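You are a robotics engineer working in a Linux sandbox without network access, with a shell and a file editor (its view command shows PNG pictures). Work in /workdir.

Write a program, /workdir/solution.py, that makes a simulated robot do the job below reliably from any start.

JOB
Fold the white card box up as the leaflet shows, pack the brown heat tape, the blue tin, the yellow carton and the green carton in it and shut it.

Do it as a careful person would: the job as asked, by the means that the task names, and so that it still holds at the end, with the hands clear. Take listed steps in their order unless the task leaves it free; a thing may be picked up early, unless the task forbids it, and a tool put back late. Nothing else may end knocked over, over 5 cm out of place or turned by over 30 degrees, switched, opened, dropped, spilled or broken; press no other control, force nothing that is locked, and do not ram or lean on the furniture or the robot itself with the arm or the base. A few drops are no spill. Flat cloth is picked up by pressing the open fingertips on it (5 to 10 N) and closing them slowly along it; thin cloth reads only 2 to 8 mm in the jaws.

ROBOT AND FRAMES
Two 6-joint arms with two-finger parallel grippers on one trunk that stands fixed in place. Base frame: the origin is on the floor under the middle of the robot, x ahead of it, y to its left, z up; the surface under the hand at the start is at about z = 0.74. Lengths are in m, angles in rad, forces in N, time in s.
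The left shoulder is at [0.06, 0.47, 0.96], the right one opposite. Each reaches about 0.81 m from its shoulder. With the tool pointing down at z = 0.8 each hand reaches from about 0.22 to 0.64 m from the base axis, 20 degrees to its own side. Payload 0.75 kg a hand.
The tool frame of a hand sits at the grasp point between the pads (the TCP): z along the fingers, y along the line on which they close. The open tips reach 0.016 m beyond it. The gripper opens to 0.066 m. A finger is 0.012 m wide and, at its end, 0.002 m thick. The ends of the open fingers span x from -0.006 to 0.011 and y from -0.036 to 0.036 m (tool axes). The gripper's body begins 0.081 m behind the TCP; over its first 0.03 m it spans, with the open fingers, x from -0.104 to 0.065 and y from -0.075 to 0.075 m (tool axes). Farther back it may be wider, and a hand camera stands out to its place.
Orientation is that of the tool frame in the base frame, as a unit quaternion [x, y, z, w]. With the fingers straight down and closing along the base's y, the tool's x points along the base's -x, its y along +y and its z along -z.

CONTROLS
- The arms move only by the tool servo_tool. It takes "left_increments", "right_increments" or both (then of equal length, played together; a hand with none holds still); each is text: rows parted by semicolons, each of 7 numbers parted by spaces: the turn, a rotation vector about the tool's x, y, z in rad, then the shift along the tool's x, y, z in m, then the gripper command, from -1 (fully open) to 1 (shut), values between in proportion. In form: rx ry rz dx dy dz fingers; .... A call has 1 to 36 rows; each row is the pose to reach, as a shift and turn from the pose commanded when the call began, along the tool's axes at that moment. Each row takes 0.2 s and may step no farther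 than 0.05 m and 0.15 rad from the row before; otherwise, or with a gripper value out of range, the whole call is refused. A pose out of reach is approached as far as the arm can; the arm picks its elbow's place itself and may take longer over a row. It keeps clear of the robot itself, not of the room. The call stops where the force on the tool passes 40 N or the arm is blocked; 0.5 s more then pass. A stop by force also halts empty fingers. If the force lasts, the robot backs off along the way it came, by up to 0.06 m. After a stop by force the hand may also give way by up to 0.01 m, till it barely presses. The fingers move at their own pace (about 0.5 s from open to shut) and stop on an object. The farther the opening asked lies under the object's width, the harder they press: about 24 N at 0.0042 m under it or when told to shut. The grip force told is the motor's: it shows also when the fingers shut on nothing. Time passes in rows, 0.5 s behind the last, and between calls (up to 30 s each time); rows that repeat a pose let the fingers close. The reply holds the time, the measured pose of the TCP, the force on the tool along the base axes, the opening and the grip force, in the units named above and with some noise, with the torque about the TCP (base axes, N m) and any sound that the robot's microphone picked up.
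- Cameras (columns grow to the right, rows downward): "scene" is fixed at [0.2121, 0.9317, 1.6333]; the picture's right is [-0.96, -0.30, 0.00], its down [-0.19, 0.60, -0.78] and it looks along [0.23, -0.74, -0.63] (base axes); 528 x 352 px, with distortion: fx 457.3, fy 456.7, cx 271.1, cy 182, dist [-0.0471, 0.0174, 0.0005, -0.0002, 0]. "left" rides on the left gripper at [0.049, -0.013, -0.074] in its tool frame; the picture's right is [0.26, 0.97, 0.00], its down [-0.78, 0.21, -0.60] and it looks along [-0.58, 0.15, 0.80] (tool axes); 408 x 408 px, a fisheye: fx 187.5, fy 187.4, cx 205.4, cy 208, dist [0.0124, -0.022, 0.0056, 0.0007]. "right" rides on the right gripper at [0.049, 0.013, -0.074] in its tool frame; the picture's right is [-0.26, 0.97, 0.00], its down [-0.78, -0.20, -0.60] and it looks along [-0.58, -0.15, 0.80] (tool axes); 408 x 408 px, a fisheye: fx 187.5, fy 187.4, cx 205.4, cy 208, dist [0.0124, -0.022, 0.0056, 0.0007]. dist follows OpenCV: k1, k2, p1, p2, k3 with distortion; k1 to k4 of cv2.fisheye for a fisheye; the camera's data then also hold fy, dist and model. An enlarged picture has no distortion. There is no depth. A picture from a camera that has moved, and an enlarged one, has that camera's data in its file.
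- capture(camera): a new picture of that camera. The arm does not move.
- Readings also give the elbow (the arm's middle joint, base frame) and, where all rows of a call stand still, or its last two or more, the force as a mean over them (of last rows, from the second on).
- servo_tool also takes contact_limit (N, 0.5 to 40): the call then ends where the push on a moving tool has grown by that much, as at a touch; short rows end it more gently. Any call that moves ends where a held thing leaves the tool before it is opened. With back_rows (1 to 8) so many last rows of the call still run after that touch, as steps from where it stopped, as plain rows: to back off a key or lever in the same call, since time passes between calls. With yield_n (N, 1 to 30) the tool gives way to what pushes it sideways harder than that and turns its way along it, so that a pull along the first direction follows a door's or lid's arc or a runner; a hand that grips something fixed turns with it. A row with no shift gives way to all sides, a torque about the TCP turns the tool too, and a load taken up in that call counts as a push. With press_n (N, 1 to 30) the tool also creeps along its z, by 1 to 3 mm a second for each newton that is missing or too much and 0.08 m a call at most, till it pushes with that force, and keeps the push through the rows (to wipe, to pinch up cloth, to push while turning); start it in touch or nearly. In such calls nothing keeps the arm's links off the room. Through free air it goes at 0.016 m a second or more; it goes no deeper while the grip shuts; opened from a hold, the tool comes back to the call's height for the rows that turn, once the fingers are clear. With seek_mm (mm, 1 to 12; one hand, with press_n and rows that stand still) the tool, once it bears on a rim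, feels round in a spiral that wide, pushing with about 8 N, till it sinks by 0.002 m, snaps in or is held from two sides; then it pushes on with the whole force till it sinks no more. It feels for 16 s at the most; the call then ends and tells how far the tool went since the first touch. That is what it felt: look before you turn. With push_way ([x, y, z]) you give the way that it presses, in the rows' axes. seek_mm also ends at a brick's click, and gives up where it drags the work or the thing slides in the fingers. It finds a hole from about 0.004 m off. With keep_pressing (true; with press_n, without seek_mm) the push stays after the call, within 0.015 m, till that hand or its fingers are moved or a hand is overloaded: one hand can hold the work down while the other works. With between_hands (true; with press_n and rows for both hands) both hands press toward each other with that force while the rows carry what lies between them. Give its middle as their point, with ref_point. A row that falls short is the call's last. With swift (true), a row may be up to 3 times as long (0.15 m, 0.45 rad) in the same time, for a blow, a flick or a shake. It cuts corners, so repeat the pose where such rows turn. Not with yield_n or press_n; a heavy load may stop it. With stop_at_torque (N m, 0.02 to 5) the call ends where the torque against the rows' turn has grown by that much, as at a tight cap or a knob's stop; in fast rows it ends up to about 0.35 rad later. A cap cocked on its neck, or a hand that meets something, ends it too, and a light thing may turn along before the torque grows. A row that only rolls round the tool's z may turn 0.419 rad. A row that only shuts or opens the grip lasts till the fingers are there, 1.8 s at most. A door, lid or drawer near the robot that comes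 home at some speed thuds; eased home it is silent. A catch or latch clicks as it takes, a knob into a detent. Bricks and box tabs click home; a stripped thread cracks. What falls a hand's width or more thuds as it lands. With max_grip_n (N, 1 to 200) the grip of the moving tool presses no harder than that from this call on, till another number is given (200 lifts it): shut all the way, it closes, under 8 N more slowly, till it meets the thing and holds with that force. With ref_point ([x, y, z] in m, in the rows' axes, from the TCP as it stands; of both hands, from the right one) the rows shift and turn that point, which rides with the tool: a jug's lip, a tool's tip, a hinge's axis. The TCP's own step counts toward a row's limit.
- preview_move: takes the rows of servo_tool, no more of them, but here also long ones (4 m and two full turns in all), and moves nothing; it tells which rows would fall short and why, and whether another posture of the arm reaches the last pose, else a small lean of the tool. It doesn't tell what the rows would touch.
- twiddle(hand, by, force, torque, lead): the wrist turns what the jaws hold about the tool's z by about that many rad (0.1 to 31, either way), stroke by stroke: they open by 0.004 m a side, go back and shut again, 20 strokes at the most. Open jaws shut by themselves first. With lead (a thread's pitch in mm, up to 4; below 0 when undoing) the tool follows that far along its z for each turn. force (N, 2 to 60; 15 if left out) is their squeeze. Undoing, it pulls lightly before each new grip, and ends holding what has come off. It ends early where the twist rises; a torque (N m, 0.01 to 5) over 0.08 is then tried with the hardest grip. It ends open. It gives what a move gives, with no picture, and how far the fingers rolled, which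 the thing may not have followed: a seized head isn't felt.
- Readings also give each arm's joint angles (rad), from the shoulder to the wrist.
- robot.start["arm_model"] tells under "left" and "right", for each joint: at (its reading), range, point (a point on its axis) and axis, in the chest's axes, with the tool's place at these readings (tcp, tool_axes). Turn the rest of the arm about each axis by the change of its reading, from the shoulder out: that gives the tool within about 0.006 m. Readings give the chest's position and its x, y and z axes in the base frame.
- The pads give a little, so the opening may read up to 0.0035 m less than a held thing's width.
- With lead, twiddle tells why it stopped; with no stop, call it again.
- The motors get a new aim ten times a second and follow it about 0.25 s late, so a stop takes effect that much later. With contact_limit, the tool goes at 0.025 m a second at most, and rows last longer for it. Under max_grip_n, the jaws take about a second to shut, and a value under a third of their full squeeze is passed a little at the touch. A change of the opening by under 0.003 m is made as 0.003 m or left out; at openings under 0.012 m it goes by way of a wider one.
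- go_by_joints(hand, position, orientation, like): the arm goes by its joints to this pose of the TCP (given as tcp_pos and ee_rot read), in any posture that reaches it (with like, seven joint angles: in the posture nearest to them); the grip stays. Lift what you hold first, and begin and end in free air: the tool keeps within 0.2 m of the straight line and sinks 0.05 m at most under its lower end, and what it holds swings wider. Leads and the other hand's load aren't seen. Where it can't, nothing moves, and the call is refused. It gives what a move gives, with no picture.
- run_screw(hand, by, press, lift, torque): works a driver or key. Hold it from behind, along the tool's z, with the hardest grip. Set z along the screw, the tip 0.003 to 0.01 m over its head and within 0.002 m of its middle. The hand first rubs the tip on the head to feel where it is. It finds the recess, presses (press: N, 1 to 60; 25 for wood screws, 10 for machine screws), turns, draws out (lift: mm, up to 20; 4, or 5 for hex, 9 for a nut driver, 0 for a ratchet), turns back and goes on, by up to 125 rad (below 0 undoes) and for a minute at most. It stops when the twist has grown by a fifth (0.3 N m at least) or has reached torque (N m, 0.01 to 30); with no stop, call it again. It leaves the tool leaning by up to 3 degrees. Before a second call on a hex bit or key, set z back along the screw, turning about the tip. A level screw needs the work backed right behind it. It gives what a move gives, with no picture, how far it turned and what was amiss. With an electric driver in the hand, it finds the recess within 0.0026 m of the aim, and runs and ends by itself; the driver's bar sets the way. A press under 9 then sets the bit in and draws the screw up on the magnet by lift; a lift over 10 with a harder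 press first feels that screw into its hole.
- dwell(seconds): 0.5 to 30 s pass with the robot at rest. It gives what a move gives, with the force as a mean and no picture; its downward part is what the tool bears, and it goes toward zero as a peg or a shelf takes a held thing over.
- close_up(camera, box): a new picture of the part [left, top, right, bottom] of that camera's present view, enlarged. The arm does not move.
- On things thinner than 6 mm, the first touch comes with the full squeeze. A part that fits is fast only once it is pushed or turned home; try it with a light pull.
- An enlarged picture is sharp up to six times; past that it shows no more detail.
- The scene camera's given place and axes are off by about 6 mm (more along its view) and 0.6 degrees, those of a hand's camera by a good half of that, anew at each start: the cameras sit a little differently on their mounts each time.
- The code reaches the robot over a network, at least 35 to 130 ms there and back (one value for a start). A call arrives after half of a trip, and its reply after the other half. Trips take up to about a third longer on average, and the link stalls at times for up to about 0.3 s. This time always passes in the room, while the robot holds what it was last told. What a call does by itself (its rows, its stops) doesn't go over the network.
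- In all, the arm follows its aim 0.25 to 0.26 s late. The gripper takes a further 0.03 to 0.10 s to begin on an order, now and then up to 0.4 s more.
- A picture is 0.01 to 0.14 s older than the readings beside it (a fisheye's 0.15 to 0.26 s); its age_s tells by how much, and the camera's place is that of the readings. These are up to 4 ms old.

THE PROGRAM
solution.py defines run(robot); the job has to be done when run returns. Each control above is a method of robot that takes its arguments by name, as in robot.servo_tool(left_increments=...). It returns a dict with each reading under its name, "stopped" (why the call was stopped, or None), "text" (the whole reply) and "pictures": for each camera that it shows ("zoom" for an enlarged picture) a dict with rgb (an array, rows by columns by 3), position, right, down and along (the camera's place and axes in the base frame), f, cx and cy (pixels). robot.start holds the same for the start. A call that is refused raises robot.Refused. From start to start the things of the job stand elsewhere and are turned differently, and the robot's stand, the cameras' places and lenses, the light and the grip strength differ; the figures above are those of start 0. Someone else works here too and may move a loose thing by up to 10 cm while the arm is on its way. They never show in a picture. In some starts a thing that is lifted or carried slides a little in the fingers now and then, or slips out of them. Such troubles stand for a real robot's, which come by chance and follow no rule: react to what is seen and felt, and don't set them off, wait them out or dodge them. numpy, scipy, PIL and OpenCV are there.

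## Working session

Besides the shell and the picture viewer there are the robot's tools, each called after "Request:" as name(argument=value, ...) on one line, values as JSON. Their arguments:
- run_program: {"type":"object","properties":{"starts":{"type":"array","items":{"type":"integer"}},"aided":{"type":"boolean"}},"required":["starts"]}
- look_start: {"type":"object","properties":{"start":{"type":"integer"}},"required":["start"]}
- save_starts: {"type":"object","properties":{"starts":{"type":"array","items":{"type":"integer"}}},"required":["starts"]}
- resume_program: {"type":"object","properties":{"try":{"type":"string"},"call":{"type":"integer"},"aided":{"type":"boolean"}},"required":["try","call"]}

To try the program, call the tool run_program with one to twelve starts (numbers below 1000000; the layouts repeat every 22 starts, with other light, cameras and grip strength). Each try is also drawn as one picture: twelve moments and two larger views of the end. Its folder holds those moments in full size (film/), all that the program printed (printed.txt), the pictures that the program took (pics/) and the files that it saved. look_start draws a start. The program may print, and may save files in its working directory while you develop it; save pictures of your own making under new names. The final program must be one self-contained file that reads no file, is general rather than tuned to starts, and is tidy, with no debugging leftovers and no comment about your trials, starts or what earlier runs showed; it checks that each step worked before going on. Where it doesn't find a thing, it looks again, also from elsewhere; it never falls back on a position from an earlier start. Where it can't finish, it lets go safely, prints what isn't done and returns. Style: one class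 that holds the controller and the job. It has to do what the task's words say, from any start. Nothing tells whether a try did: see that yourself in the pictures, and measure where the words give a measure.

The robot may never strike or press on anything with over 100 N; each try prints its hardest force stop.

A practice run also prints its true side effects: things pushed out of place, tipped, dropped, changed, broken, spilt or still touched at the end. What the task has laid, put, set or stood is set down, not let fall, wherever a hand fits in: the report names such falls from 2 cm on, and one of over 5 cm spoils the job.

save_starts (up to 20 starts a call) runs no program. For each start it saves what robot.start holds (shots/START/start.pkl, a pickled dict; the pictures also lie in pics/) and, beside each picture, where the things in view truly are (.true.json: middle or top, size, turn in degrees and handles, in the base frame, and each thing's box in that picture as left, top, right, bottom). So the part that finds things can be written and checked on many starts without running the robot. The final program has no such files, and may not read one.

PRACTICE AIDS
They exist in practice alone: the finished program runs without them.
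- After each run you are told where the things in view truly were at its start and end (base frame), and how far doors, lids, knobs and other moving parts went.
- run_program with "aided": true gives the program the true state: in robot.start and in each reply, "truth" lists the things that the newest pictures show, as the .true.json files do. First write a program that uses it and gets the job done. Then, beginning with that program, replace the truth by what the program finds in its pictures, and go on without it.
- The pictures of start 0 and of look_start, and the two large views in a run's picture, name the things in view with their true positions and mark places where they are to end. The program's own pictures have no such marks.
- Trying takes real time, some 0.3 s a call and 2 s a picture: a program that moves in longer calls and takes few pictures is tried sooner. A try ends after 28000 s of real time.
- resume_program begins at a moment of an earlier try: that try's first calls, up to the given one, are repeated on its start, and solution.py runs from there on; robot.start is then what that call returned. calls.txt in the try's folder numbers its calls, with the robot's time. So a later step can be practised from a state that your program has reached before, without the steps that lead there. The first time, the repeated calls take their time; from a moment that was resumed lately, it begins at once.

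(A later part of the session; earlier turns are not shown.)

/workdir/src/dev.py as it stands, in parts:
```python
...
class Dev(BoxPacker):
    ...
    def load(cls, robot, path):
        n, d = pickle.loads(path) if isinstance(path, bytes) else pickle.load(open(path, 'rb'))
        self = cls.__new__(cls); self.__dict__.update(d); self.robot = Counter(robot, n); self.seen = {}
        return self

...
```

```bash
cd /workdir && cat src/a_base.py
```

```text
import time
from types import SimpleNamespace

import cv2
import numpy as np
from scipy.spatial.transform import Rotation

MM, DEG = 1e-3, np.pi / 180
X, Y, Z = np.eye(3)
HANDS = ('left', 'right')
TABLE_Z = 0.74


# ---------------------------------------------------------------- poses

def unit(v):
    v = np.asarray(v, float)
    return v / np.linalg.norm(v)


def turn(vector):
    return cv2.Rodrigues(np.asarray(vector, float))[0]


def rotvec(T):
    return Rotation.from_matrix(T[:3, :3]).as_rotvec()


def pose(R=None, p=(0, 0, 0)):
    T = np.eye(4)
    if R is not None:
        T[:3, :3] = R
    T[:3, 3] = p
    return T


def shift(v):
    return pose(None, v)


def inv(T):
    return pose(T[:3, :3].T, -T[:3, :3].T @ T[:3, 3])


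def apply(T, points):
    return np.asarray(points, float) @ T[:3, :3].T + T[:3, 3]


def about(point, axis, angle):
    R = turn(np.asarray(axis, float) * angle)
    return pose(R, point - R @ point)


def gap(A, B):
    """Shift and turn that lead from pose A to pose B."""
    return np.r_[B[:3, 3] - A[:3, 3], rotvec(B @ inv(A))]


def blend(A, B, t):
    g = t * gap(A, B)
    return pose(turn(g[3:]) @ A[:3, :3], A[:3, 3] + g[:3])


def axes(z, x):
    """Tool axes with the fingers along z and the camera's side of the hand towards x."""
    z = unit(z)
    x = unit(x - z * np.dot(x, z))
    return np.c_[x, np.cross(z, x), z]


def wrap(angle):
    return (angle + np.pi) % (2 * np.pi) - np.pi


# ---------------------------------------------------------------- arms

JOINTS = [0, 1, 3, 4, 5, 6]
STIFFNESS = np.array([48, 200, 205, 20, 37, 14.0])
JAW_MAX = 66 * MM
TIP = np.array([3.6, 0, 16]) * MM


def make_arm(model, chest):
    at, limits, point, axis = (np.array(model[key], float)[JOINTS] for key in ('at', 'range', 'point', 'axis'))
    tool = pose(Rotation.from_matrix(np.array(model['tool_axes']).T).as_matrix(), model['tcp'])
    return SimpleNamespace(at=at, limits=limits, point=apply(chest, point), tool=chest @ tool,
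                           axis=np.array([unit(chest[:3, :3] @ a) for a in axis]))


def forward(arm, q):
    """Tool pose, Jacobian and the joints' places at these joint angles."""
    T, directions, points = np.eye(4), [], []
    for point, axis, angle in zip(arm.point, arm.axis, q - arm.at):
        directions.append(T[:3, :3] @ axis)
        points.append(T[:3, :3] @ point + T[:3, 3])
        T = T @ about(point, axis, angle)
    T, directions, points = T @ arm.tool, np.array(directions), np.array(points)
    return T, np.vstack([np.cross(directions, T[:3, 3] - points).T, directions.T]), points


def servo_lag(arm, q, sense):
    """How far each joint's aim has to lead it, against sag and against friction in the given sense."""
    T, _, points = forward(arm, q)
    out = np.array([np.cos(q[0]) * X + np.sin(q[0]) * np.cross(arm.axis[0], X)])[0]
    levers = (np.array([points[2], points[3], points[4], T[:3, 3]]) - points[1]) @ out
    load = levers @ (6.4, 4.4, 5.9, 3.2)
    sag = np.array([0, 0.73 - 0.16 * load, 0.08, 0, 0, 0])
    return (sag + sense * np.array([0.26, 0.26 + 0.06 * load, 0.38, 0.12, 0.12, 0.25])) * DEG


def finger_corners(side, opening):
    """Corners of one finger in the tool's axes."""
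    rings = ((16, -1.3, 8.5, 0, 2), (-36, -19.3, 19.4, 4.9, 24), (-50, -30, 30, 6, 27), (-81, -22, 22, 6, 27))
    return np.array([(x * MM, side * (opening / 2 + y * MM), z * MM)
                     for z, *edge in rings for x in edge[:2] for y in edge[2:]])


def finger_rims(opening):
    """Points on the fingertips' outline as the hand's camera sees it, with the direction of each."""
    points, directions = [], []
    for s in (1, -1):
        near, far = (np.array([x * MM, s * opening / 2, 16 * MM]) for x in (8.5, -1.3))
        for start, way, first, last, sense in ((near + s * 2 * MM * Y, (0.21, s * 0.42, -1), 2, 26, s),
                                               (far, (-0.346, s * 0.095, -1), 2, 40, -s), (near, -X, 1.5, 8.3, -s)):
            points += [start + np.array(way) * t * MM for t in np.linspace(first, last, 14)]
            directions += [sense * unit(way)] * 14
    return np.array(points), np.array(directions)


# ---------------------------------------------------------------- cameras

def make_view(picture):
    rgb = np.asarray(picture['rgb'])
    frame = Rotation.from_matrix(np.c_[picture['right'], picture['down'], picture['along']]).as_matrix()
    return SimpleNamespace(rgb=rgb, size=np.array(rgb.shape[1::-1]), told=pose(frame, picture['position']),
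                           f=np.array([picture['f'], picture.get('fy', picture['f'])]),
                           centre=np.array([picture['cx'], picture['cy']]),
                           dist=np.asarray(picture.get('dist', np.zeros(5)), float),
                           fisheye=picture.get('model') == 'fisheye')


def project(view, camera, points):
    P = apply(inv(camera), points)
    k, xy = view.dist, P[..., :2]
    if view.fisheye:
        r = np.maximum(np.linalg.norm(xy, axis=-1, keepdims=True), 1e-9)
        a = np.arctan2(r, P[..., 2:])
        b = np.minimum(a, 1.4) ** 2
        xy = xy / r * a * (1 + b * (k[0] + b * (k[1] + b * (k[2] + b * k[3]))))
    else:
        xy = xy / np.maximum(P[..., 2:], 1e-3)
        r2 = np.minimum((xy ** 2).sum(-1, keepdims=True), 1.5)
        xy = xy * (1 + r2 * (k[0] + r2 * (k[1] + r2 * k[4]))) + 2 * xy * (xy @ k[[3, 2]])[..., None] + r2 * k[[3, 2]]
    return xy * view.f + view.centre


def project_with_slope(view, camera, points):
    pixels = project(view, camera, points)
    return pixels, np.stack([(project(view, camera, points + 1e-5 * e) - pixels) / 1e-5 for e in (X, Y, Z)], 2)


def shows(view, pixels, margin=3):
    inside = ((pixels > margin) & (pixels < view.size - 1 - margin)).all(-1)
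    if view.fisheye:
        inside &= np.linalg.norm(pixels - view.centre, axis=-1) < 0.5 * view.size[0] + 10 - margin
    return inside


def sample(image, pixels):
    pixels = np.atleast_3d(pixels[None])[0] if pixels.ndim == 3 else pixels[None]
    values = cv2.remap(image, pixels[..., 0].astype(np.float32), pixels[..., 1].astype(np.float32), cv2.INTER_LINEAR,
                       borderMode=cv2.BORDER_REPLICATE)
    return values


def find_falls(image, pixels, normals, reach, least, either=False):
    """Along each normal: the offset in pixels of the likeliest fall in the image, and its depth (0 for none)."""
    most = np.ceil(np.max(reach)) + 2
    offsets = np.arange(-most, most + 0.1, 0.5)
    along = normals[:, ::-1] * (1, -1)
    profile = sum(sample(image, (pixels + k * along)[:, None] + normals[:, None] * offsets[:, None]) for k in (-1, 0, 1)) / 3
    fall, offsets = profile[:, :-4] - profile[:, 4:], offsets[3:-3]
    fall = np.where(np.reshape(either, (-1, 1)), np.abs(fall), fall)
    left, mid, right = fall[:, :-2], fall[:, 1:-1], fall[:, 2:]
    reach = np.reshape(reach, (-1, 1))
    peak = (mid >= left) & (mid > right) & (mid > least) & (np.abs(offsets) <= reach)
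    rows, best = np.arange(len(pixels)), (peak * np.minimum(mid, 4 * least) * np.exp(-(offsets / reach) ** 2)).argmax(1)
    a, b, c = left[rows, best], mid[rows, best], right[rows, best]
    return offsets[best] + 0.25 * np.clip((c - a) / np.maximum(2 * b - a - c, 1e-6), -1, 1), b * peak[rows, best]


# ---------------------------------------------------------------- the box

CARD = 2.8 * MM
SIDE_U, END_V, EAR_V, WALL = 81.6 * MM, 71.6 * MM, 68.4 * MM, 38 * MM


def blank_panels():
    """name: (parent, point on its crease, way out from the crease, outline), in mm on the flat blank.

    u runs across the blank, v from the lid to the front wall; a name that ends in + lies at positive u."""
    def both(half):
        return half + [(-u, v) for u, v in reversed(half)]

    panels = {
        'base': (None, (0, 0), (0, 1), both([(81.6, -71.6), (81.6, 71.6)])),
        'front': ('base', (0, 71.6), (0, 1), both([(82.3, 71.6), (82.3, 109.7)])),
        'top': ('front', (0, 109.7), (0, 1), both([(78.2, 109.7), (78.2, 116.4)])),
        'inner': ('top', (0, 116.4), (0, 1), both([(78.2, 116.4), (75.2, 151.5)])),
        'back': ('base', (0, -71.6), (0, -1), both([(81.3, -109.7), (81.3, -71.6)])),
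        'lid': ('back', (0, -109.7), (0, -1), both([(77.3, -242.6), (77.3, -109.7)])),
        'flap': ('lid', (0, -242.6), (0, -1), both([(60.3, -271.9), (71.8, -242.6)])),
    }
    half = {
        'side': ('base', (81.6, 0), (1, 0), [(81.6, -68.4), (118.6, -68.4), (118.6, 68.4), (81.6, 68.4)]),
        'front ear': ('side', (100, 68.4), (0, 1),
                      [(84.1, 68.4), (116.8, 68.4), (116.8, 96.6), (106.8, 116.4), (84.1, 116.4)]),
        'back ear': ('side', (100, -68.4), (0, -1),
                     [(84.1, -113.2), (106.8, -113.2), (116.8, -93.2), (116.8, -68.4), (84.1, -68.4)]),
        'wing': ('lid', (77.3, -176), (1, 0), [(77.3, -235), (106.6, -223.9), (106.6, -148), (101, -136.9),
                                               (94.7, -127.7), (88.4, -120.6), (83, -116.9), (77.3, -115.8)]),
    }
    for name, (parent, point, way, outline) in half.items():
        for s, mark in ((1, '+'), (-1, '-')):
            panels[name + mark] = (parent + mark if parent == 'side' else parent, (s * point[0], point[1]),
                                   (s * way[0], way[1]), [(s * u, v) for u, v in outline[::s]])
    return panels


def make_panels():
    """The box as rigid panels on creases; its frame sits in the middle of the base's thickness."""
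    drawn = blank_panels()
    names = list(drawn)
    P = SimpleNamespace(names=names, index={name: i for i, name in enumerate(names)})
    P.parent = [P.index.get(p[0]) for p in drawn.values()]
    P.pivot = np.array([[*p[1], 0] for p in drawn.values()]) * MM
    P.way = np.array([[*p[2], 0] for p in drawn.values()], float)
    P.axis = np.cross(P.way, Z)
    P.outline = [np.array(p[3]) * MM for p in drawn.values()]
    P.outward = [np.array([unit((b - a)[::-1] * (1, -1)) for a, b in zip(o, np.roll(o, -1, 0))]) for o in P.outline]
    P.moved_by = np.zeros((len(names),) * 2)
    for i in range(1, len(names)):
        P.moved_by[i] = P.moved_by[P.parent[i]]
        P.moved_by[i, i] = 1
    return P


PANELS = make_panels()


def covers(i, points, grow=0.0):
    outward = PANELS.outward[i]
    return (points[:, :2] @ outward.T - (PANELS.outline[i] * outward).sum(1) < grow).all(1)


def make_rims():
    """Points along the panels' rims on the flat blank; those on a crease name the panel that turns about it."""
    lines = [(i, a, b) for i, o in enumerate(PANELS.outline) for a, b in zip(o, np.roll(o, -1, 0))]
    for u in (26.4, -62.6):
        slot = np.array([(u, 62.6), (u, 67.2), (u + 36.2, 67.2), (u + 36.2, 62.6)]) * MM
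        lines += [(0, a, b) for a, b in zip(slot, np.roll(slot, -1, 0))]
        lines.append((PANELS.index['inner'], np.array([u + 33, 154.5]) * MM, np.array([u + 3, 154.5]) * MM))
    rims = []
    for i, a, b in lines:
        along, n = unit(b - a), max(1, int(np.linalg.norm(b - a) / (4 * MM)))
        for p in a + (b - a) * ((np.arange(n) + 0.5) / n)[:, None]:
            beyond = (p + 0.5 * MM * along[::-1] * (1, -1))[None]
            across = [j for j in range(len(PANELS.names)) if j != i and covers(j, beyond)[0]]
            crease = 0 if not across else i if PANELS.parent[i] == across[0] else across[0]
            if not (0.15 < p[1] < 0.153 and 0.025 < abs(p[0]) < 0.064):
                rims.append([i, crease, *p, 0, *along, 0])
    rims = np.array(rims)
    return SimpleNamespace(panel=rims[:, 0].astype(int), crease=rims[:, 1].astype(int), at=rims[:, 2:5], along=rims[:, 5:])


RIMS = make_rims()


def panel_frames(box, folds):
    """For each panel, the map from the flat blank to where it is now."""
    frames = [box]
    for i in range(1, len(PANELS.names)):
        frames.append(frames[PANELS.parent[i]] @ about(PANELS.pivot[i], PANELS.axis[i], folds[i]))
    return np.array(frames)


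def hidden_by_box(frames, eye, points, own=None, grow=0.5 * MM):
    hidden = np.zeros(len(points), bool)
    for i, frame in enumerate(frames):
        back = inv(frame)
        e, p = apply(back, eye), apply(back, points)
        for w in (-0.45 * CARD, 0.45 * CARD):
            t = (w - e[2]) / (p[:, 2] - e[2] + 1e-12)
            hidden |= (t > 0) & (t < 0.998) & covers(i, e + t[:, None] * (p - e), grow) & (own != i)
    return hidden


def seen_rims(frames, eye, only=None):
    """The visible cut rims of the faces that look at the eye: places, directions along and outward, panels."""
    pick = RIMS.crease == 0
    if only is not None:
        pick = pick & only[RIMS.panel]
    panel = RIMS.panel[pick]
    R = frames[panel, :3, :3]
    points = np.einsum('nij,nj->ni', R, RIMS.at[pick]) + frames[panel, :3, 3]
    height = ((eye - points) * R[:, :, 2]).sum(1)
    points = points + np.sign(height)[:, None] * R[:, :, 2] * CARD / 2
    along = np.einsum('nij,nj->ni', R, RIMS.along[pick])
    seen = ~hidden_by_box(frames, eye, points, panel) & (np.abs(height) > 0.04 * np.linalg.norm(eye - points, axis=1))
    return points[seen], along[seen], np.cross(along, R[:, :, 2])[seen], panel[seen]
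```

```bash
cd /workdir && cat src/b_ctrl.py
```

```text
# ---------------------------------------------------------------- what is estimated from pictures

def make_state():
    """Slots of the estimated state, and the spread of each before anything is seen."""
    spreads = {'box': [0.5, 0.5, 0.2 * MM, 0.1 * DEG, 0.1 * DEG, 3], 'folds': [0.3 * DEG] * len(PANELS.names),
               'scene': [7 * MM] * 3 + [0.6 * DEG] * 3, 'jitter': [0.3 * MM] * 3 + [0.08 * DEG] * 3}
    for hand in HANDS:
        spreads[hand] = [0.8 * DEG] * 3 + [1.8 * DEG] * 3 + [4 * MM] * 3 + [0.2 * DEG] * 3 + [2 * MM] * 2
        spreads[hand + ' mount'] = [3.5 * MM] * 3 + [0.35 * DEG] * 3
    ends = np.cumsum([len(s) for s in spreads.values()])
    slots = {name: np.arange(end - len(s), end) for (name, s), end in zip(spreads.items(), ends)}
    return slots, np.concatenate(list(spreads.values()))


SLOT, SPREAD = make_state()


def nudged(T, by):
    return pose(turn(by[3:]) @ T[:3, :3], T[:3, 3] + by[:3])


class Trouble(Exception):
    pass


class Stopped(Trouble):
    pass


class BoxPacker:

    def __init__(self, robot):
        self.robot = robot
        start = robot.start
        chest = pose(Rotation.from_matrix(np.array(start['chest axes']).T).as_matrix(), start['chest position'])
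        self.arm = {h: make_arm(start['arm_model'][h], chest) for h in HANDS}
        self.x, self.cov = np.zeros(len(SPREAD)), np.diag(SPREAD ** 2)
        self.q, self.opening, self.aim, self.plan, self.asked = {}, {}, {}, {}, {}
        self.sense, self.rested, self.trim, self.push = {}, {}, {}, {}
        self.take(start)
        self.mount = {}
        for h in HANDS:
            self.start_from_rest(h)
            self.mount[h] = inv(self.aim[h]) @ make_view(start['pictures'][h]).told

    # ------------------------------------------------------------ kinematics with the estimated errors

    def take(self, reply):
        """Keep a reply; the joint angles are refined with the steadier reading of the tool."""
        self.reply = reply
        for h in HANDS:
            told = pose(Rotation.from_quat(reply[h + '_ee_rot']).as_matrix(), reply[h + '_tcp_pos'])
            self.q[h] = self.joints_near(h, told, np.array(reply[h + '_joint angles'])[JOINTS])
            self.opening[h] = max(reply[h + '_grip_width'], 0)

    def joints_near(self, hand, told, q):
        T, J, _ = forward(self.arm[hand], q)
        weight = np.array([1 / (0.2 * MM)] * 3 + [1 / (0.06 * DEG)] * 3) ** 2
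        return q + np.linalg.solve(J.T @ (J * weight[:, None]) + np.eye(6) / (0.06 * DEG) ** 2, J.T @ (weight * gap(T, told)))

    def true_tool(self, hand, q, x=None):
        errors = (self.x if x is None else x)[SLOT[hand]]
        T, J, points = forward(self.arm[hand], q + errors[:6])
        T[:3, 3] += errors[6:9] + errors[12] * unit(points[2] - points[1]) + errors[13] * unit(points[4] - points[2])
        return about(np.array([0.35, 0, TABLE_Z]), errors[9:12], 1) @ T, J

    def tool(self, hand):
        return self.true_tool(hand, self.q[hand])[0]

    def solve(self, hand, target, q):
        """Joint angles near q that truly put the tool there, or None."""
        low, high = self.arm[hand].limits.T + np.array([[0.05], [-0.05]])
        low[2] = 0.3
        for _ in range(30):
            T, J = self.true_tool(hand, q)
            miss = gap(T, target)
            if np.abs(miss).max() < 3e-5:
                return q
            step = J.T @ np.linalg.solve(J @ J.T + 1e-5 * np.eye(6), miss)
            q = np.clip(q + step / max(1, np.abs(step).max() / 0.3), low, high)
        return q if np.abs(miss).max() < 1e-3 else None

    # ------------------------------------------------------------ moving

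    def route(self, hand, stops, speed, q=None):
        """Rows (joint angles, opening, push) through stops of (pose, opening, push); None if one is out of reach."""
        q = self.plan[hand] if q is None else q
        last, rows = (self.true_tool(hand, q)[0], self.asked[hand], self.push[hand]), []
        for stop in stops:
            g = gap(last[0], stop[0])
            n = int(np.ceil(max(np.linalg.norm(g[:3]) / (0.2 * speed), np.linalg.norm(g[3:]) / min(0.12, 1.2 * speed), 1e-3)))
            for t in np.arange(1, n + 1) / n:
                q = self.solve(hand, blend(last[0], stop[0], t), q)
                if q is None:
                    return None
                rows.append((q, (1 - t) * last[1] + t * stop[1], (1 - t) * last[2] + t * stop[2]))
            last = stop
        return rows

    def move(self, speed=0.06, hold=0, grip=200, **stops):
        """Lead each named hand through its stops: a pose, or (pose, opening), or (pose, opening, push in N)."""
        routes = {}
        for h, path in stops.items():
            full, opening = [], self.asked[h]
            for stop in path if isinstance(path, list) else [path]:
                stop = stop if isinstance(stop, tuple) else (stop,)
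                opening = stop[1] if len(stop) > 1 and stop[1] is not None else opening
                full.append((stop[0], opening, np.asarray(stop[2], float) if len(stop) > 2 else np.zeros(3)))
            routes[h] = self.route(h, full, speed)
            if routes[h] is None:
                raise Trouble(f'the {h} hand cannot reach a place')
        self.play(routes, hold, max_grip_n=grip)

    def play(self, routes, hold=0, **options):
        count = max(len(rows) for rows in routes.values())
        aims = {}
        for h, rows in routes.items():
            aims[h] = []
            for q, opening, push in rows + rows[-1:] * (count - len(rows)):
                bend = forward(self.arm[h], q)[1][:3].T @ push / STIFFNESS
                travel = q + bend / 4 - self.rested[h]
                moving = np.abs(travel) > 0.06 * DEG
                self.sense[h] = np.where(moving, np.sign(travel), self.sense[h])
                self.rested[h] = self.rested[h] + moving * travel
                lead = servo_lag(self.arm[h], q, self.sense[h]) + bend + self.trim[h]
                aims[h].append((forward(self.arm[h], q + lead)[0], opening))
            self.plan[h], self.asked[h], self.push[h] = rows[-1]
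        steps, last = [], {h: self.aim[h] for h in aims}
        for k in range(count):
            sizes = [np.linalg.norm(gap(last[h], aims[h][k][0]).reshape(2, 3), axis=1) / (0.048, 0.145) for h in aims]
            n = max(1, int(np.ceil(np.max(sizes))))
            steps += [{h: (blend(last[h], aims[h][k][0], (i + 1) / n), aims[h][k][1]) for h in aims} for i in range(n)]
            last = {h: aims[h][k][0] for h in aims}
        steps += steps[-1:] * hold
        for first in range(0, len(steps), 36):
            text = {}
            for h in aims:
                rows = [(inv(self.aim[h]) @ step[h][0], 1 - 2 * np.clip(step[h][1] / JAW_MAX, 0, 1)) for step in steps[first:first + 36]]
                text[h + '_increments'] = '; '.join(' '.join('%.6f' % v for v in (*rotvec(D), *D[:3, 3], grip)) for D, grip in rows)
                self.aim[h] = steps[first:first + 36][-1][h][0]
            self.take(self.robot.servo_tool(**text, **options))
            self.after_call(aims)
            if self.reply['stopped'] or 'short' in self.reply['text']:
                for h in aims:
                    self.start_from_rest(h)
                raise Stopped(self.reply['stopped'] or 'a move fell short')

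    def start_from_rest(self, hand):
        self.aim[hand] = forward(self.arm[hand], self.q[hand])[0]
        self.plan[hand], self.rested[hand], self.asked[hand] = self.q[hand], self.q[hand], self.opening[hand]
        self.sense[hand], self.trim[hand], self.push[hand] = np.zeros(6), np.zeros(6), np.zeros(3)

    def after_call(self, aims):
        pass

    def joints_for(self, hand, target):
        """The joint angles for a pose with the elbow up and the wrist bent the usual way, or None."""
        wrist = apply(target, -0.2 * Z) - self.arm[hand].point[1]
        waist = self.arm[hand].at[0] + np.sign(self.arm[hand].axis[0, 2]) * wrap(
            np.arctan2(wrist[1], wrist[0]) - np.arctan2(*(self.arm[hand].point[4] - self.arm[hand].point[1])[1::-1]))
        for swing, roll in ((0, 0), (0, 2), (0, -2), (1.3, 0), (-1.3, 0), (1.3, -2), (-1.3, 2), (2.3, -2), (-2.3, 2)):
            q = self.solve(hand, target, np.array([waist, 0.5, 1.4, swing, 1.0, roll]))
            if q is not None and q[4] > 0:
                return q
        return None

    def travel(self, speed=0.2, hold=0, **stops):
        """Swing each named hand through free air by its joints; stops as for move."""
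        routes = {}
        for h, path in stops.items():
            q, opening, routes[h] = self.plan[h], self.asked[h], []
            for stop in path if isinstance(path, list) else [path]:
                target, width = stop if isinstance(stop, tuple) else (stop, opening)
                end = self.joints_for(h, target)
                if end is None:
                    raise Trouble(f'the {h} hand cannot reach a place')
                shifted = np.linalg.norm(gap(forward(self.arm[h], q)[0], target)[:3])
                n = int(np.ceil(max(shifted / (0.2 * speed), np.abs(end - q).max() / 0.12, 1e-3)))
                routes[h] += [(q + t * (end - q), opening + t * (width - opening), np.zeros(3)) for t in np.arange(1, n + 1) / n]
                q, opening = end, width
        self.play(routes, hold, max_grip_n=200)

    def miss(self, hand):
        """Shift from where the fingertips are planned to be to where they are."""
        return apply(self.tool(hand), TIP) - apply(self.true_tool(hand, self.plan[hand])[0], TIP)

    def settle(self, *hands, within=0.8 * MM, tries=2):
        """In free air: learn what the joints still lack of the plan, and make it up."""
        for _ in range(tries):
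            off = [h for h in hands if np.linalg.norm(self.miss(h)) > within]
            if not off:
                return
            for h in off:
                lack = self.plan[h] - self.q[h]
                sense = np.where(np.abs(lack) > 0.06 * DEG, np.sign(lack), self.sense[h])
                self.trim[h] += np.clip(lack, -DEG, DEG)
                self.sense[h] = sense
            self.play({h: [(self.plan[h], self.asked[h], self.push[h])] for h in off}, hold=1)

    def jaws(self, hold=1, **openings):
        self.play({h: [(self.plan[h], opening, self.push[h])] for h, opening in openings.items()}, hold)

    # ------------------------------------------------------------ seeing

    def box(self, x=None):
        b = (self.x if x is None else x)[SLOT['box']]
        return pose(turn(Z * b[5]) @ turn((b[3], b[4], 0)), (b[0], b[1], TABLE_Z + CARD / 2 + b[2]))

    def frames(self):
        return panel_frames(self.box(), self.x[SLOT['folds']])

    def fold(self, name):
        return self.x[SLOT['folds'][PANELS.index[name]]]

    def loosen(self, slots, spread):
        self.cov[slots, slots] += np.square(spread)

    def forget(self, slots, value, spread):
        slots = np.atleast_1d(slots)
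        self.cov[slots, :] = self.cov[:, slots] = 0
        self.x[slots], self.cov[slots, slots] = value, np.square(spread)

    def expect(self, name, angle, spread):
        self.forget(SLOT['folds'][PANELS.index[name]], angle * DEG, spread * DEG)

    def box_may_have_slid(self, by=3 * MM):
        self.loosen(SLOT['box'][[0, 1, 5]], np.array([by, by, by / 0.12]))

    def camera(self, view, x=None):
        x = self.x if x is None else x
        if view.name == 'scene':
            return nudged(view.told, x[SLOT['scene']])
        mount = nudged(self.mount[view.name], x[SLOT[view.name + ' mount']])
        return nudged(self.true_tool(view.name, view.q, x)[0], x[SLOT['jitter']]) @ mount

    def slopes(self, function, slots):
        """How a pose that depends on the state shifts and turns with these slots."""
        T, slopes = function(self.x), np.zeros((6, len(self.x)))
        for i in slots:
            x = self.x.copy()
            x[i] += 1e-5
            slopes[:, i] = gap(T, function(x)) / 1e-5
        return slopes

    def picture(self, name, box=None):
        if box is None:
            reply = self.robot.capture(camera=name)
        else:
            reply = self.robot.close_up(camera=name, box=[int(v) for v in box])
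        self.seen = reply
        return self.prepare(name, reply['pictures'][name if box is None else 'zoom'])

    def prepare(self, name, picture):
        view = make_view(picture)
        view.name = name
        if name in HANDS:
            view.q = self.joints_near(name, view.told @ inv(self.mount[name]), self.q[name])
        view.hands = {h: (self.q[h], self.opening[h]) for h in HANDS}
        view.card = cv2.GaussianBlur(np.log(view.rgb[..., 2].astype(np.float32) + 15), (0, 0), 0.7)
        return view

    def refine(self, measure, rounds):
        """Fold a picture into the state. measure(cov) gives offsets in pixels, their slopes and their weights."""
        prior, information, cov = self.x.copy(), np.linalg.inv(self.cov), self.cov
        for k in range(rounds):
            offsets, J, weights, reach = measure(cov, k)
            step = np.zeros(len(prior))
            for _ in range(4):
                scale = np.maximum(reach / 4, 0.5)
                w = weights / (1 + ((offsets - J @ step) / scale) ** 2) / (1.5 * scale) ** 2
                H = information + J.T @ (J * w[:, None])
                step = np.linalg.solve(H, J.T @ (w * offsets) + information @ (prior - self.x))
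            self.x = self.x + step
            cov = 0.3 * cov + 0.7 * np.linalg.inv(H)
        self.cov = np.linalg.inv(H)
        return offsets - J @ step, weights

    def fit_fingers(self, hand, view):
        """Find where the hand's camera sits from the outline of its own fingertips."""
        slots = SLOT[hand + ' mount']
        points, directions = finger_rims(self.opening[hand])
        dark = cv2.GaussianBlur(-view.rgb.mean(2).astype(np.float32), (0, 0), 0.8)

        def measure(cov, k):
            mount = nudged(self.mount[hand], self.x[slots])
            pixels, G = project_with_slope(view, mount, points)
            t = np.einsum('nij,nj->ni', G, directions)
            normals = t[:, ::-1] * (1, -1) / np.linalg.norm(t, axis=1)[:, None]
            reach = np.full(len(points), (36, 24, 16, 10, 6, 4, 3)[k])
            offsets, depth = find_falls(dark, pixels, normals, reach, 12)
            g = np.einsum('ni,nij->nj', normals, G)
            J = np.zeros((len(points), len(self.x)))
            J[:, slots] = np.c_[-g, np.cross(g, points - mount[:3, 3])]
            return offsets, J, (depth > 0) * 1.0, reach

        rest, used = self.refine(measure, 7)
        return np.mean((np.abs(rest) < 1) & (used > 0))

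    def hand_mask(self, view, camera):
        """Where the fingers and the other dark parts of the robot cover the picture."""
        mask = cv2.morphologyEx((view.rgb.max(2) < 60).astype(np.uint8), cv2.MORPH_OPEN, np.ones((9, 9)))
        for h, (q, opening) in view.hands.items():
            tool = self.true_tool(h, q)[0] if h != view.name else camera @ inv(nudged(self.mount[h], self.x[SLOT[h + ' mount']]))
            for side in (1, -1):
                rings = apply(tool, finger_corners(side, opening)).reshape(4, 4, 3)
                for a, b in zip(rings, rings[1:]):
                    for t in np.linspace(0, 0.75, 4):
                        corners = np.r_[a + t * (b - a), a + (t + 0.25) * (b - a)]
                        if apply(inv(camera), corners)[:, 2].min() > 0:
                            pixels = np.clip(project(view, camera, corners), -2000, 2000).astype(np.int32)
                            cv2.fillConvexPoly(mask, cv2.convexHull(pixels), 1)
        return cv2.dilate(mask, np.ones((7, 7))).astype(np.float32)

    def rim_pixels(self, view, camera, frames, only=None):
        points, along, outward, panel = seen_rims(frames, camera[:3, 3], only)
        pixels, G = project_with_slope(view, camera, points)
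        t = np.einsum('nij,nj->ni', G, along)
        length = np.linalg.norm(t, axis=1)
        normals = t[:, ::-1] * (1, -1) / length[:, None]
        normals *= np.sign((normals * np.einsum('nij,nj->ni', G, outward)).sum(1))[:, None]
        keep = shows(view, pixels)
        return points[keep], pixels[keep], normals[keep], np.einsum('ni,nij->nj', normals, G)[keep], panel[keep], length[keep]

    def fit_box(self, view, rounds=8):
        """Fit the box's rims to a picture; gives the share of the expected rims that was found, by panel."""
        self.forget(SLOT['jitter'], 0, SPREAD[SLOT['jitter']])
        own = SLOT['scene'] if view.name == 'scene' else np.r_[SLOT[view.name], SLOT[view.name + ' mount'], SLOT['jitter']]
        eye_slopes = self.slopes(lambda x: self.camera(view, x), own)
        box_slopes = self.slopes(self.box, SLOT['box'])
        mask = self.hand_mask(view, self.camera(view))

        def measure(cov, k):
            camera, frames = self.camera(view), self.frames()
            points, pixels, normals, g, panel, length = self.rim_pixels(view, camera, frames)
            if len(points) < 5:
                raise Trouble('the box is out of view')
            J = np.c_[-g, np.cross(g, points - camera[:3, 3])] @ eye_slopes
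            J -= np.c_[-g, np.cross(g, points - frames[0, :3, 3])] @ box_slopes
            hinges = np.einsum('nij,nj->ni', frames[:, :3, :3], PANELS.axis)
            pivots = np.einsum('nij,nj->ni', frames[:, :3, :3], PANELS.pivot) + frames[:, :3, 3]
            J[:, SLOT['folds']] = (np.cross(hinges, points[:, None] - pivots) * g[:, None]).sum(2) * PANELS.moved_by[panel]
            reach = np.clip(2.5 * np.sqrt(((J @ cov) * J).sum(1)), 2, 25)
            offsets, depth = find_falls(view.card, pixels, normals, reach, 0.08)
            view.free = sample(mask, pixels)[0] == 0
            found = pixels + normals * offsets[:, None]
            usable = (depth > 0) & view.free & shows(view, found) & (sample(mask, found)[0] == 0)
            view.panel, view.pixels = panel, pixels
            return offsets, J, usable * np.minimum(1, length * 4 * MM / 3), reach

        rest, used = self.refine(measure, rounds)
        view.hit = (np.abs(rest) < 1) & (used > 0)
        return view.hit.sum() / max(view.free.sum(), 1)
```

```bash
cd /workdir && cat src/c_job.py src/dev.py exp/e8.py
```

```text
    # ------------------------------------------------------------ working at a crease

    def crease(self, name, along=0.0, towards=Y, lean=0.0):
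        """A frame on a panel's crease: x leads out over the flat panel, z is the inner side of the panel it hangs on.

        The hand's camera is to be on the side of the box's direction `towards`, and the hand leans that way."""
        i = PANELS.index[name]
        way = PANELS.way[i]
        frame = self.frames()[PANELS.parent[i]] @ pose(np.c_[way, np.cross(Z, way), Z], PANELS.pivot[i])
        facing = np.sign(frame[:3, 1] @ self.box()[:3, :3] @ towards)
        return SimpleNamespace(frame=frame @ shift(facing * along * Y), outer=facing, inner=-facing,
                               upright=axes((0, -facing * np.sin(lean * DEG), -np.cos(lean * DEG)), facing * Y))

    def footed(self, crease, roll, opening, finger, out, height):
        """Tool pose rolled over the crease, with one fingertip this far out from it and this high."""
        R = turn(-Y * roll * DEG) @ crease.upright
        place = out * X - R @ (TIP + finger * opening / 2 * Y)
        place[2] = height - (finger_corners(finger, opening)[:4] @ R[2]).min()
        return crease.frame @ pose(R, place)

    def ease(self, hand):
        """Take the push and the squeeze off a hand where it stands."""
        opening = self.opening[hand] + 2 * MM
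        self.play({hand: [(self.plan[hand], opening, self.push[hand] * t) for t in (1, 0.6, 0.3, 0)]})

    def lever_up(self, hand, name, width, **how):
        """One stroke: a finger pins the card inside the crease, the other grips the panel's rim and rolls it up."""
        crease, start = self.crease(name, **how), self.fold(name) / DEG
        inset, low, high = 9 * MM, -2.5, 38
        squeeze, press = (16, -17 * Z) if start < 8 else (11, -13 * Z)

        def rim(roll, angle):
            corner = turn(-Y * angle * DEG) @ (width, 0, -CARD / 2) - (-inset, 0, CARD / 2)
            across, _, up = turn(Y * roll * DEG) @ corner
            return across - 0.095 * max(up, 0), up

        def stroke(roll):
            angles = np.arange(roll, roll + 90)
            opening = rim(roll, angles[np.argmin([abs(rim(roll, a)[1] - rim(low, start)[1]) for a in angles])])[0]
            return self.footed(crease, roll, opening - MM, crease.inner, -inset, CARD / 2), opening - 8 * MM, press

        opening = rim(low, start)[0]
        outside = opening - inset
        self.move(speed=0.08, **{hand: [(self.footed(crease, -7, opening, crease.outer, outside + 5 * MM, h), opening)
                                        for h in (width * np.sin(start * DEG) + 6 * MM, 3 * MM)]})
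        self.move(speed=0.02, hold=1, **{hand: [
            self.footed(crease, -7, opening, crease.outer, outside + 4 * MM, -CARD / 2),
            self.footed(crease, -6, opening, crease.outer, outside - MM, -CARD / 2),
            (self.footed(crease, low, opening, crease.inner, -inset - MM, CARD / 2), opening, press)]})
        self.play({hand: [(self.plan[hand], opening - 8 * MM, press)]}, hold=3, max_grip_n=squeeze)
        print('   squeezed', self.opening[hand] * 1000, opening * 1000, self.reply[hand + '_grip_force'])
        try:
            self.move(speed=0.07, grip=squeeze, **{hand: [stroke(roll) for roll in np.linspace(0, high, 8)]})
            print('   top', self.opening[hand] * 1000, stroke(high)[1] * 1000 + 8, self.reply[hand + '_grip_force'], self.reply[hand + '_force'])
        except Stopped as e:
            print('   stopped', e)
        wide = width + inset + 8 * MM
        self.ease(hand)
        self.move(speed=0.1, hold=2, **{hand: [
            (self.footed(crease, high - 5, wide, crease.inner, -inset - 2 * MM, 4 * MM), wide),
            self.footed(crease, 0, wide, crease.inner, -inset - 2 * MM, 25 * MM)]})

    def press_over(self, hand, name, width, angle, **how):
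        """Shut the fingers round a half-raised panel, one of them in its crease, and roll it over to this angle."""
        crease, start = self.crease(name, **how), self.fold(name)
        wide, snug, press = width * max(np.cos(start), 0) + 16 * MM, 7 * MM, -6 * Z

        def at(roll, opening, inset, height, push=0 * Z):
            return self.footed(crease, roll, opening, crease.inner, -inset, height), opening, push

        self.move(speed=0.06, **{hand: [at(-3, wide, 8 * MM, 20 * MM), at(-3, wide, 8 * MM, 3 * MM)]})
        self.move(speed=0.025, **{hand: [at(-3, wide - 12 * MM, 2 * MM, CARD / 2, press), at(0, snug, 2 * MM, CARD / 2, press)]})
        print('   closed', self.opening[hand] * 1000, self.reply[hand + '_grip_force'], self.reply[hand + '_force'])
        self.move(speed=0.07, hold=2, **{hand: [at(roll, snug, 2 * MM, CARD / 2, press) for roll in np.linspace(5, angle - 83, 6)]})
        print('   over', self.opening[hand] * 1000, self.reply[hand + '_grip_force'], self.reply[hand + '_force'])
        self.peek(hand, 'over', fit=False)
        self.move(speed=0.08, hold=2, **{hand: [at(angle - 100, snug, 2 * MM, CARD / 2), at(5, 30 * MM, 15 * MM, 6 * MM),
                                                at(0, 40 * MM, 20 * MM, 45 * MM)]})


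# ================================================================ development only
import pickle, os
np.set_printoptions(precision=1, suppress=True, linewidth=200, floatmode='fixed')
TRUE_NAMES = {'front wall': 'front', 'wall top': 'top', 'inner wall': 'inner', 'back wall': 'back', 'lid': 'lid', 'lid flap': 'flap',
              'left side': 'side+', 'right side': 'side-', 'left front ear': 'front ear+', 'right front ear': 'front ear-',
              'left back ear': 'back ear+', 'right back ear': 'back ear-', 'left lid wing': 'wing+', 'right lid wing': 'wing-'}


class Counter:
    def __init__(self, robot, n=0):
        self._r, self.n = robot, n
        self.start, self.Refused = robot.start, robot.Refused

    def __getattr__(self, k):
        def f(**kw):
            self.n += 1
            return getattr(self._r, k)(**kw)
        return f


class Dev(BoxPacker):
    verbose = False

    def truth(self, reply=None):
        out = {}
        for t in (reply or self.seen).get('truth') or []:
            n = t['name'].replace('white card box ', '')
            if n in TRUE_NAMES: out[TRUE_NAMES[n]] = t['now']
            if t['name'] == 'white card box': out['box'] = t
        return out

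    def use_truth(self, reply=None, spread=2):
        t = self.truth(reply)
        for n, a in t.items():
            if n != 'box': self.expect(n, a, spread if abs(a) > .5 else 0.3)
        return t

    def overlay(self, view, tag):
        k = 2 if view.fisheye else 1
        im = cv2.resize(view.rgb[:, :, ::-1], None, fx=k, fy=k, interpolation=cv2.INTER_CUBIC)
        if hasattr(view, 'hit'):
            for p, hit, free in zip(view.pixels, view.hit, view.free):
                if free: cv2.circle(im, tuple(int(round((c + .5) * k - .5)) for c in p), 1, (0, 200, 0) if hit else (0, 0, 255), -1)
        cv2.imwrite('o%03d_%s.jpg' % (self.robot.n, tag), im)

    def report(self, tag, share=None):
        t = self.truth(); b = self.x[SLOT['box']]
        s = '#%d %s box %.1f %.1f %.1f' % (self.robot.n, tag, b[0] * 1000, b[1] * 1000, b[5] / DEG)
        if 'box' in t: s += ' (T %s %.0f tilt %s)' % (np.array(t['box']['centre']) * 1000, wrap((t['box']['yaw'] - 180) * DEG) / DEG, t['box']['tilt'])
        if share is not None: s += ' fit %.2f' % share
        for n in PANELS.names[1:]:
            if abs(t.get(n, 0)) > 1.5 or abs(self.fold(n)) > 2 * DEG:
                s += ' | %s %.0f' % (n, self.fold(n) / DEG) + ('/T%.0f' % t[n] if n in t else '')
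        print(s)

    def zoom(self, point=(0, 0, 0.01), half=0.09):
        view = self.scene_view
        p = apply(self.box(), point); c = self.camera(view)
        u, v = project(view, c, p); k = view.f[0] * half / np.linalg.norm(p - c[:3, 3])
        return self.picture('scene', [max(0, u - 1.5 * k), max(0, v - k), min(527, u + 1.5 * k), min(351, v + k)])

    def peek(self, name, tag, fit=True, **kw):
        view = self.zoom(**kw) if name == 'scene' else self.picture(name)
        t = self.use_truth()
        share = None
        if fit:
            if 'box' in t and np.linalg.norm(self.x[:2] - t['box']['centre'][:2]) > 0.003:
                self.forget(SLOT['box'][[0, 1, 5]], [*t['box']['centre'][:2], wrap((t['box']['yaw'] - 180) * DEG)], [.002, .002, .02])
            share = self.fit_box(view)
        self.overlay(view, tag); self.report(tag, share)
        return view

    def after_call(self, aims):
        if self.verbose:
            B = self.box()
            print('  #%d' % self.robot.n, *['%s tip %s miss %s w %.1f/%.0fN F %s' % (h[0], apply(inv(B) @ self.tool(h), TIP) * 1000, B[:3, :3].T @ self.miss(h) * 1000, self.opening[h] * 1000, self.reply[h + '_grip_force'], B[:3, :3].T @ self.reply[h + '_force']) for h in aims])
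        for line in self.reply['text'].split('\n'):
            if any(w in line for w in ('sound', 'click', 'thud', 'heard', 'short')): print('  #%d' % self.robot.n, line[:200])

    def save(self, tag):
        d = {k: v for k, v in self.__dict__.items() if k not in ('robot', 'seen')}
        pickle.dump((self.robot.n, d), open('ck_%s.pkl' % tag, 'wb')); print('CHECKPOINT', tag, 'call', self.robot.n)

    @classmethod
    def load(cls, robot, path):
        n, d = pickle.loads(path) if isinstance(path, bytes) else pickle.load(open(path, 'rb'))
        self = cls.__new__(cls); self.__dict__.update(d); self.robot = Counter(robot, n); self.seen = {}
        return self

    def at(self, tip, z, x):
        """Tool pose with the middle of the fingertips at a point; all in the box's frame."""
        R = axes(z, np.asarray(x, float))
        return self.box() @ pose(R, np.asarray(tip, float) - R @ TIP)

    def calibrate_with_truth(self):
        self.seen = self.robot.start
        t = self.truth()['box']
        self.forget(SLOT['box'][[0, 1, 5]], [*t['centre'][:2], wrap((t['yaw'] - 180) * DEG)], [.01, .01, .03])
        self.scene_view = self.prepare('scene', self.robot.start['pictures']['scene'])
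        down = axes(-Z, -X)
        for h, s in (('left', 1), ('right', -1)):
            o = HANDS[h == 'left']
            c = self.box()[:3, 3]
            base = np.array([c[0] - 0.03, c[1] if s > 0 else min(c[1] - 0.1, 0), 0.83])
            self.move(speed=0.2, hold=2, **{o: pose(down, (0.3, -s * 0.3, 0.98)), h: pose(down, base)})
            print('fingers', h, self.fit_fingers(h, self.picture(h, [110, 110, 310, 310])), self.x[SLOT[h + ' mount']][:3] * 1000)
            for k, (yaw, tilt, d) in enumerate(((0, (0, 0), (0, 0, 0)), (-1.4 * s, (-.5 * s, -.5), (.06, 0, -.02)), (0.6 * s, (-.5 * s, .4), (-.05, 0, -.02)))):
                if k: self.move(speed=0.2, hold=2, **{h: pose(turn((*tilt, 0)) @ turn(Z * yaw) @ down, base + d)})
                self.peek(h, 'cal')

    def finger_at(self, R, opening, side, point):
        """Tool pose (box frame in) with one finger's inner tip edge over a point and its lowest corner at that height."""
        inner = R @ (TIP + side * opening / 2 * Y)
        corners = finger_corners(side, opening)[:4] @ R.T
        p = np.asarray(point, float) - inner
        p[2] = point[2] - corners[:, 2].min()
        return self.box() @ pose(R, p)

    def tip_at(self, R, opening, side, point):
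        return self.box() @ pose(R, np.asarray(point, float) - R @ (TIP + side * opening / 2 * Y))


def run(robot):
    import traceback
    j = Dev.load(robot, CK) if 'CK' in globals() else Dev(Counter(robot)); j.verbose = False
    try:
        job(j)
    except Trouble:
        print(traceback.format_exc()[-400:])
    j.save('end')
def job(j):
    j.rested = dict(j.plan)
    h = 'left'
    j.x[SLOT['left'][8]] += 0.6 * MM
    for name in ('side-', 'side+'):
        c = j.crease(name, lean=20)
        j.move(speed=.15, hold=2, left=[shift(Z * .02) @ j.tool(h), (j.footed(c, 0, .05, c.inner, -.01, .04), .05)])
        j.box_may_have_slid(); j.peek(h, name)
        for k in range(5):
            j.lever_up(h, name, 37 * MM, lean=20)
            j.box_may_have_slid(); j.peek(h, name)
            if j.fold(name) > 52 * DEG: break
        j.press_over(h, name, 37 * MM, 118, lean=20)
        j.box_may_have_slid(); j.peek(h, name)
        j.save(name)
```

```bash
cd /workdir && ls start0/pics shots/7/pics runs/025_start7 runs/025_start7/pics && cat runs/025_start7/printed.txt && cat runs/025_start7/calls.txt | cut -c1-150 | tail -30
```

```text
runs/025_start7:
calls.txt
ck_end.pkl
ck_side-.pkl
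film
film.png
o017_side-.jpg
o024_side-.jpg
o031_side-.jpg
o038_side-.jpg
o045_side-.jpg
o052_side-.jpg
o056_over.jpg
o058_side-.jpg
pics
printed.txt
solution.py

runs/025_start7/pics:
024_left.json
024_left.png
033_left.json
033_left.png
043_left.json
043_left.png
053_left.json
053_left.png
062_left.json
062_left.png
071_left.json
071_left.png
076_left.json
076_left.png
079_left.json
079_left.png

shots/7/pics:
000_left.json
000_left.png
000_left.true.json
000_right.json
000_right.png
000_right.true.json
000_scene.json
000_scene.png
000_scene.true.json

start0/pics:
000_left.json
000_left.png
000_right.json
000_right.png
000_scene.json
000_scene.png
#17 side- box 399.2 51.1 -5.0 (T [401.0  51.0 741.0] -5 tilt 0) fit 0.97
   squeezed 45.400000000000006 46.07816905039655 16.0
   top 37.900000000000006 42.8175090980953 10.0 [-11.2, 6.6, 27.4]
#24 side- box 402.2 50.0 -4.7 (T [403.0  50.0 741.0] -5 tilt 0) fit 0.94 | side- 15/T15
   squeezed 43.5 43.850550208719845 9.6
   top 37.0 38.98692206437523 8.2 [-9.0, 7.3, 22.4]
#31 side- box 409.3 47.5 -4.8 (T [410.0  48.0 742.0] -5 tilt 0) fit 0.94 | side- 28/T28
   squeezed 40.0 40.11058896150116 9.8
   top 30.900000000000002 33.49843270473498 7.6 [-9.3, 7.3, 21.5]
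#38 side- box 421.3 43.8 -4.3 (T [422.0  44.0 741.0] -4 tilt 0) fit 0.89 | side- 35/T35
   squeezed 30.700000000000003 37.3317235896544 4.8
   top 21.3 29.626595869971055 0.0 [-5.0, 2.4, 18.4]
#45 side- box 430.3 40.9 -4.0 (T [431.0  41.0 741.0] -4 tilt 0) fit 0.83 | side- 48/T48
   squeezed 23.2 31.109012324056916 3.4
   top 10.6 20.032569833057295 0.0 [-5.4, 2.0, 16.9]
#52 side- box 441.8 36.2 -4.1 (T [442.0  36.0 741.0] -4 tilt 0) fit 0.84 | side- 59/T59
   closed 7.3 0.1 [-7.9, 9.3, 11.5]
   over 6.5 1.2 [-10.9, 8.6, 11.6]
#56 over box 441.8 36.2 -4.1 (T [438.0  37.0 741.0] -4 tilt 0) | side- 112/T112
#58 side- box 448.1 36.1 -3.3 (T [448.0  36.0 742.0] -3 tilt 0) fit 0.87 | side- 62/T62
CHECKPOINT side- call 58
.py", line 884, in job
    j.move(speed=.15, hold=2, left=[shift(Z * .02) @ j.tool(h), (j.footed(c, 0, .05, c.inner, -.01, .04), .05)])
    ~~~~~~^^^^^^^^^^^^^^^^^^^^^^^^^^^^^^^^^^^^^^^^^^^^^^^^^^^^^^^^^^^^^^^^^^^^^^^^^^^^^^^^^^^^^^^^^^^^^^^^^^^^^^
  File "solution.py", line 423, in move
    raise Trouble(f'the {h} hand cannot reach a place')
<run_path>.Trouble: the left hand cannot reach a place

CHECKPOINT end call 58
29 62.9 s servo_tool
30 65.1 s servo_tool
31 65.2 s capture
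32 66.8 s servo_tool
33 69.0 s servo_tool
34 75.2 s servo_tool
35 79.1 s servo_tool
36 80.6 s servo_tool
37 82.8 s servo_tool
38 83.0 s capture
39 84.5 s servo_tool
40 86.7 s servo_tool
41 89.2 s servo_tool
42 92.9 s servo_tool
43 94.8 s servo_tool
44 97.1 s servo_tool
45 97.2 s capture
46 98.8 s servo_tool
47 101.1 s servo_tool
48 103.3 s servo_tool
49 107.5 s servo_tool
50 109.6 s servo_tool
51 111.9 s servo_tool
52 112.0 s capture
53 113.5 s servo_tool
54 115.3 s servo_tool
55 118.8 s servo_tool
56 118.9 s capture
57 122.0 s servo_tool
58 122.1 s capture
```

View /workdir/start0/pics/000_scene.png

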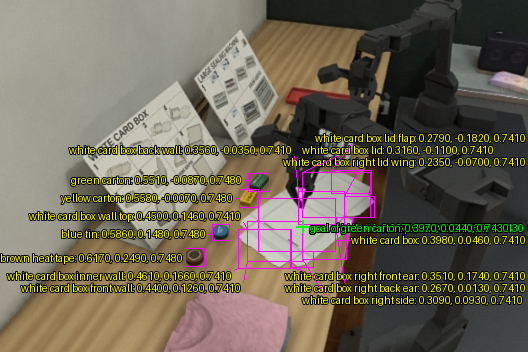

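```bash
cd /workdir && python3 -c "
import json
for t in json.load(open('shots/7/pics/000_scene.true.json')) if isinstance(json.load(open('shots/7/pics/000_scene.true.json')),list) else [json.load(open('shots/7/pics/000_scene.true.json'))]:
    print(json.dumps(t)[:1500])
" | head -12; ls runs | tail -30; ls exp dev
```

```text
{"time_s": 0.0, "things": [{"name": "white card box", "centre": [0.401, 0.051, 0.741], "size": [0.163, 0.143, 0.003], "yaw": 175.0, "tilt": 0, "foot_top_z": [0.74, 0.743], "box": [237, 204, 339, 282]}, {"name": "brown heat tape", "centre": [0.572, 0.182, 0.748], "size": [0.048, 0.046, 0.016], "yaw": -19.0, "tilt": 0, "foot_top_z": [0.74, 0.756], "box": [170, 262, 198, 289]}, {"name": "white card box inside", "top": [0.401, 0.05, 0.743], "size": [0.136, 0.106], "yaw": 175.0}, {"name": "blue tin", "centre": [0.584, 0.081, 0.748], "size": [0.045, 0.045, 0.016], "yaw": -91.0, "tilt": 0, "foot_top_z": [0.74, 0.756], "box": [184, 221, 208, 244]}, {"name": "yellow carton", "centre": [0.565, -0.011, 0.748], "size": [0.056, 0.034, 0.016], "yaw": -175.0, "tilt": 0, "foot_top_z": [0.74, 0.756], "box": [205, 190, 235, 210]}, {"name": "green carton", "centre": [0.591, -0.101, 0.748], "size": [0.062, 0.038, 0.016], "yaw": 74.0, "tilt": 0, "foot_top_z": [0.74, 0.756], "box": [207, 156, 236, 183]}, {"name": "white card box right lid wing", "centre": [0.295, -0.119, 0.741], "handles": [[0.286, -0.126, 0.741]], "moves": "turns", "axis": [0.09, 1.0, 0.0], "pivot": [0.309, -0.118, 0.741], "now": 0.0, "shut_open": [90.0, 0.0], "box": [341, 178, 365, 209]}, {"name": "white card box lid", "centre": [0.386, -0.124, 0.741], "moves": "turns", "axis": [-1.0, 0.09, 0.0], "pivot": [0.391, -0.058, 0.741], "now": 0.0, "shut_open": [90.0, 0.0], "box": [271, 152, 351, 210]}, {"name":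 "white card box lid flap
003_start6
004_start13
005_start6
006_start13
006_start7
007_start7
008_start3
008_start7
009_start5
010_start7
011_start7
012_start7
013_start7
014_start7
015_start7
016_start7
017_start7
018_start7
019_start7
020_start7
021_start7
022_start7
023_start7
024_start7
025_start7
dev:
cam.py
fitfinger.py
kin.py
lib0.py
model.py
mont.py
off.py
t1.py
t2.py
t3.py
t4.py

exp:
e1.py
e2.py
e3.py
e4.py
e5.py
e6.py
e7.py
e8.py
```

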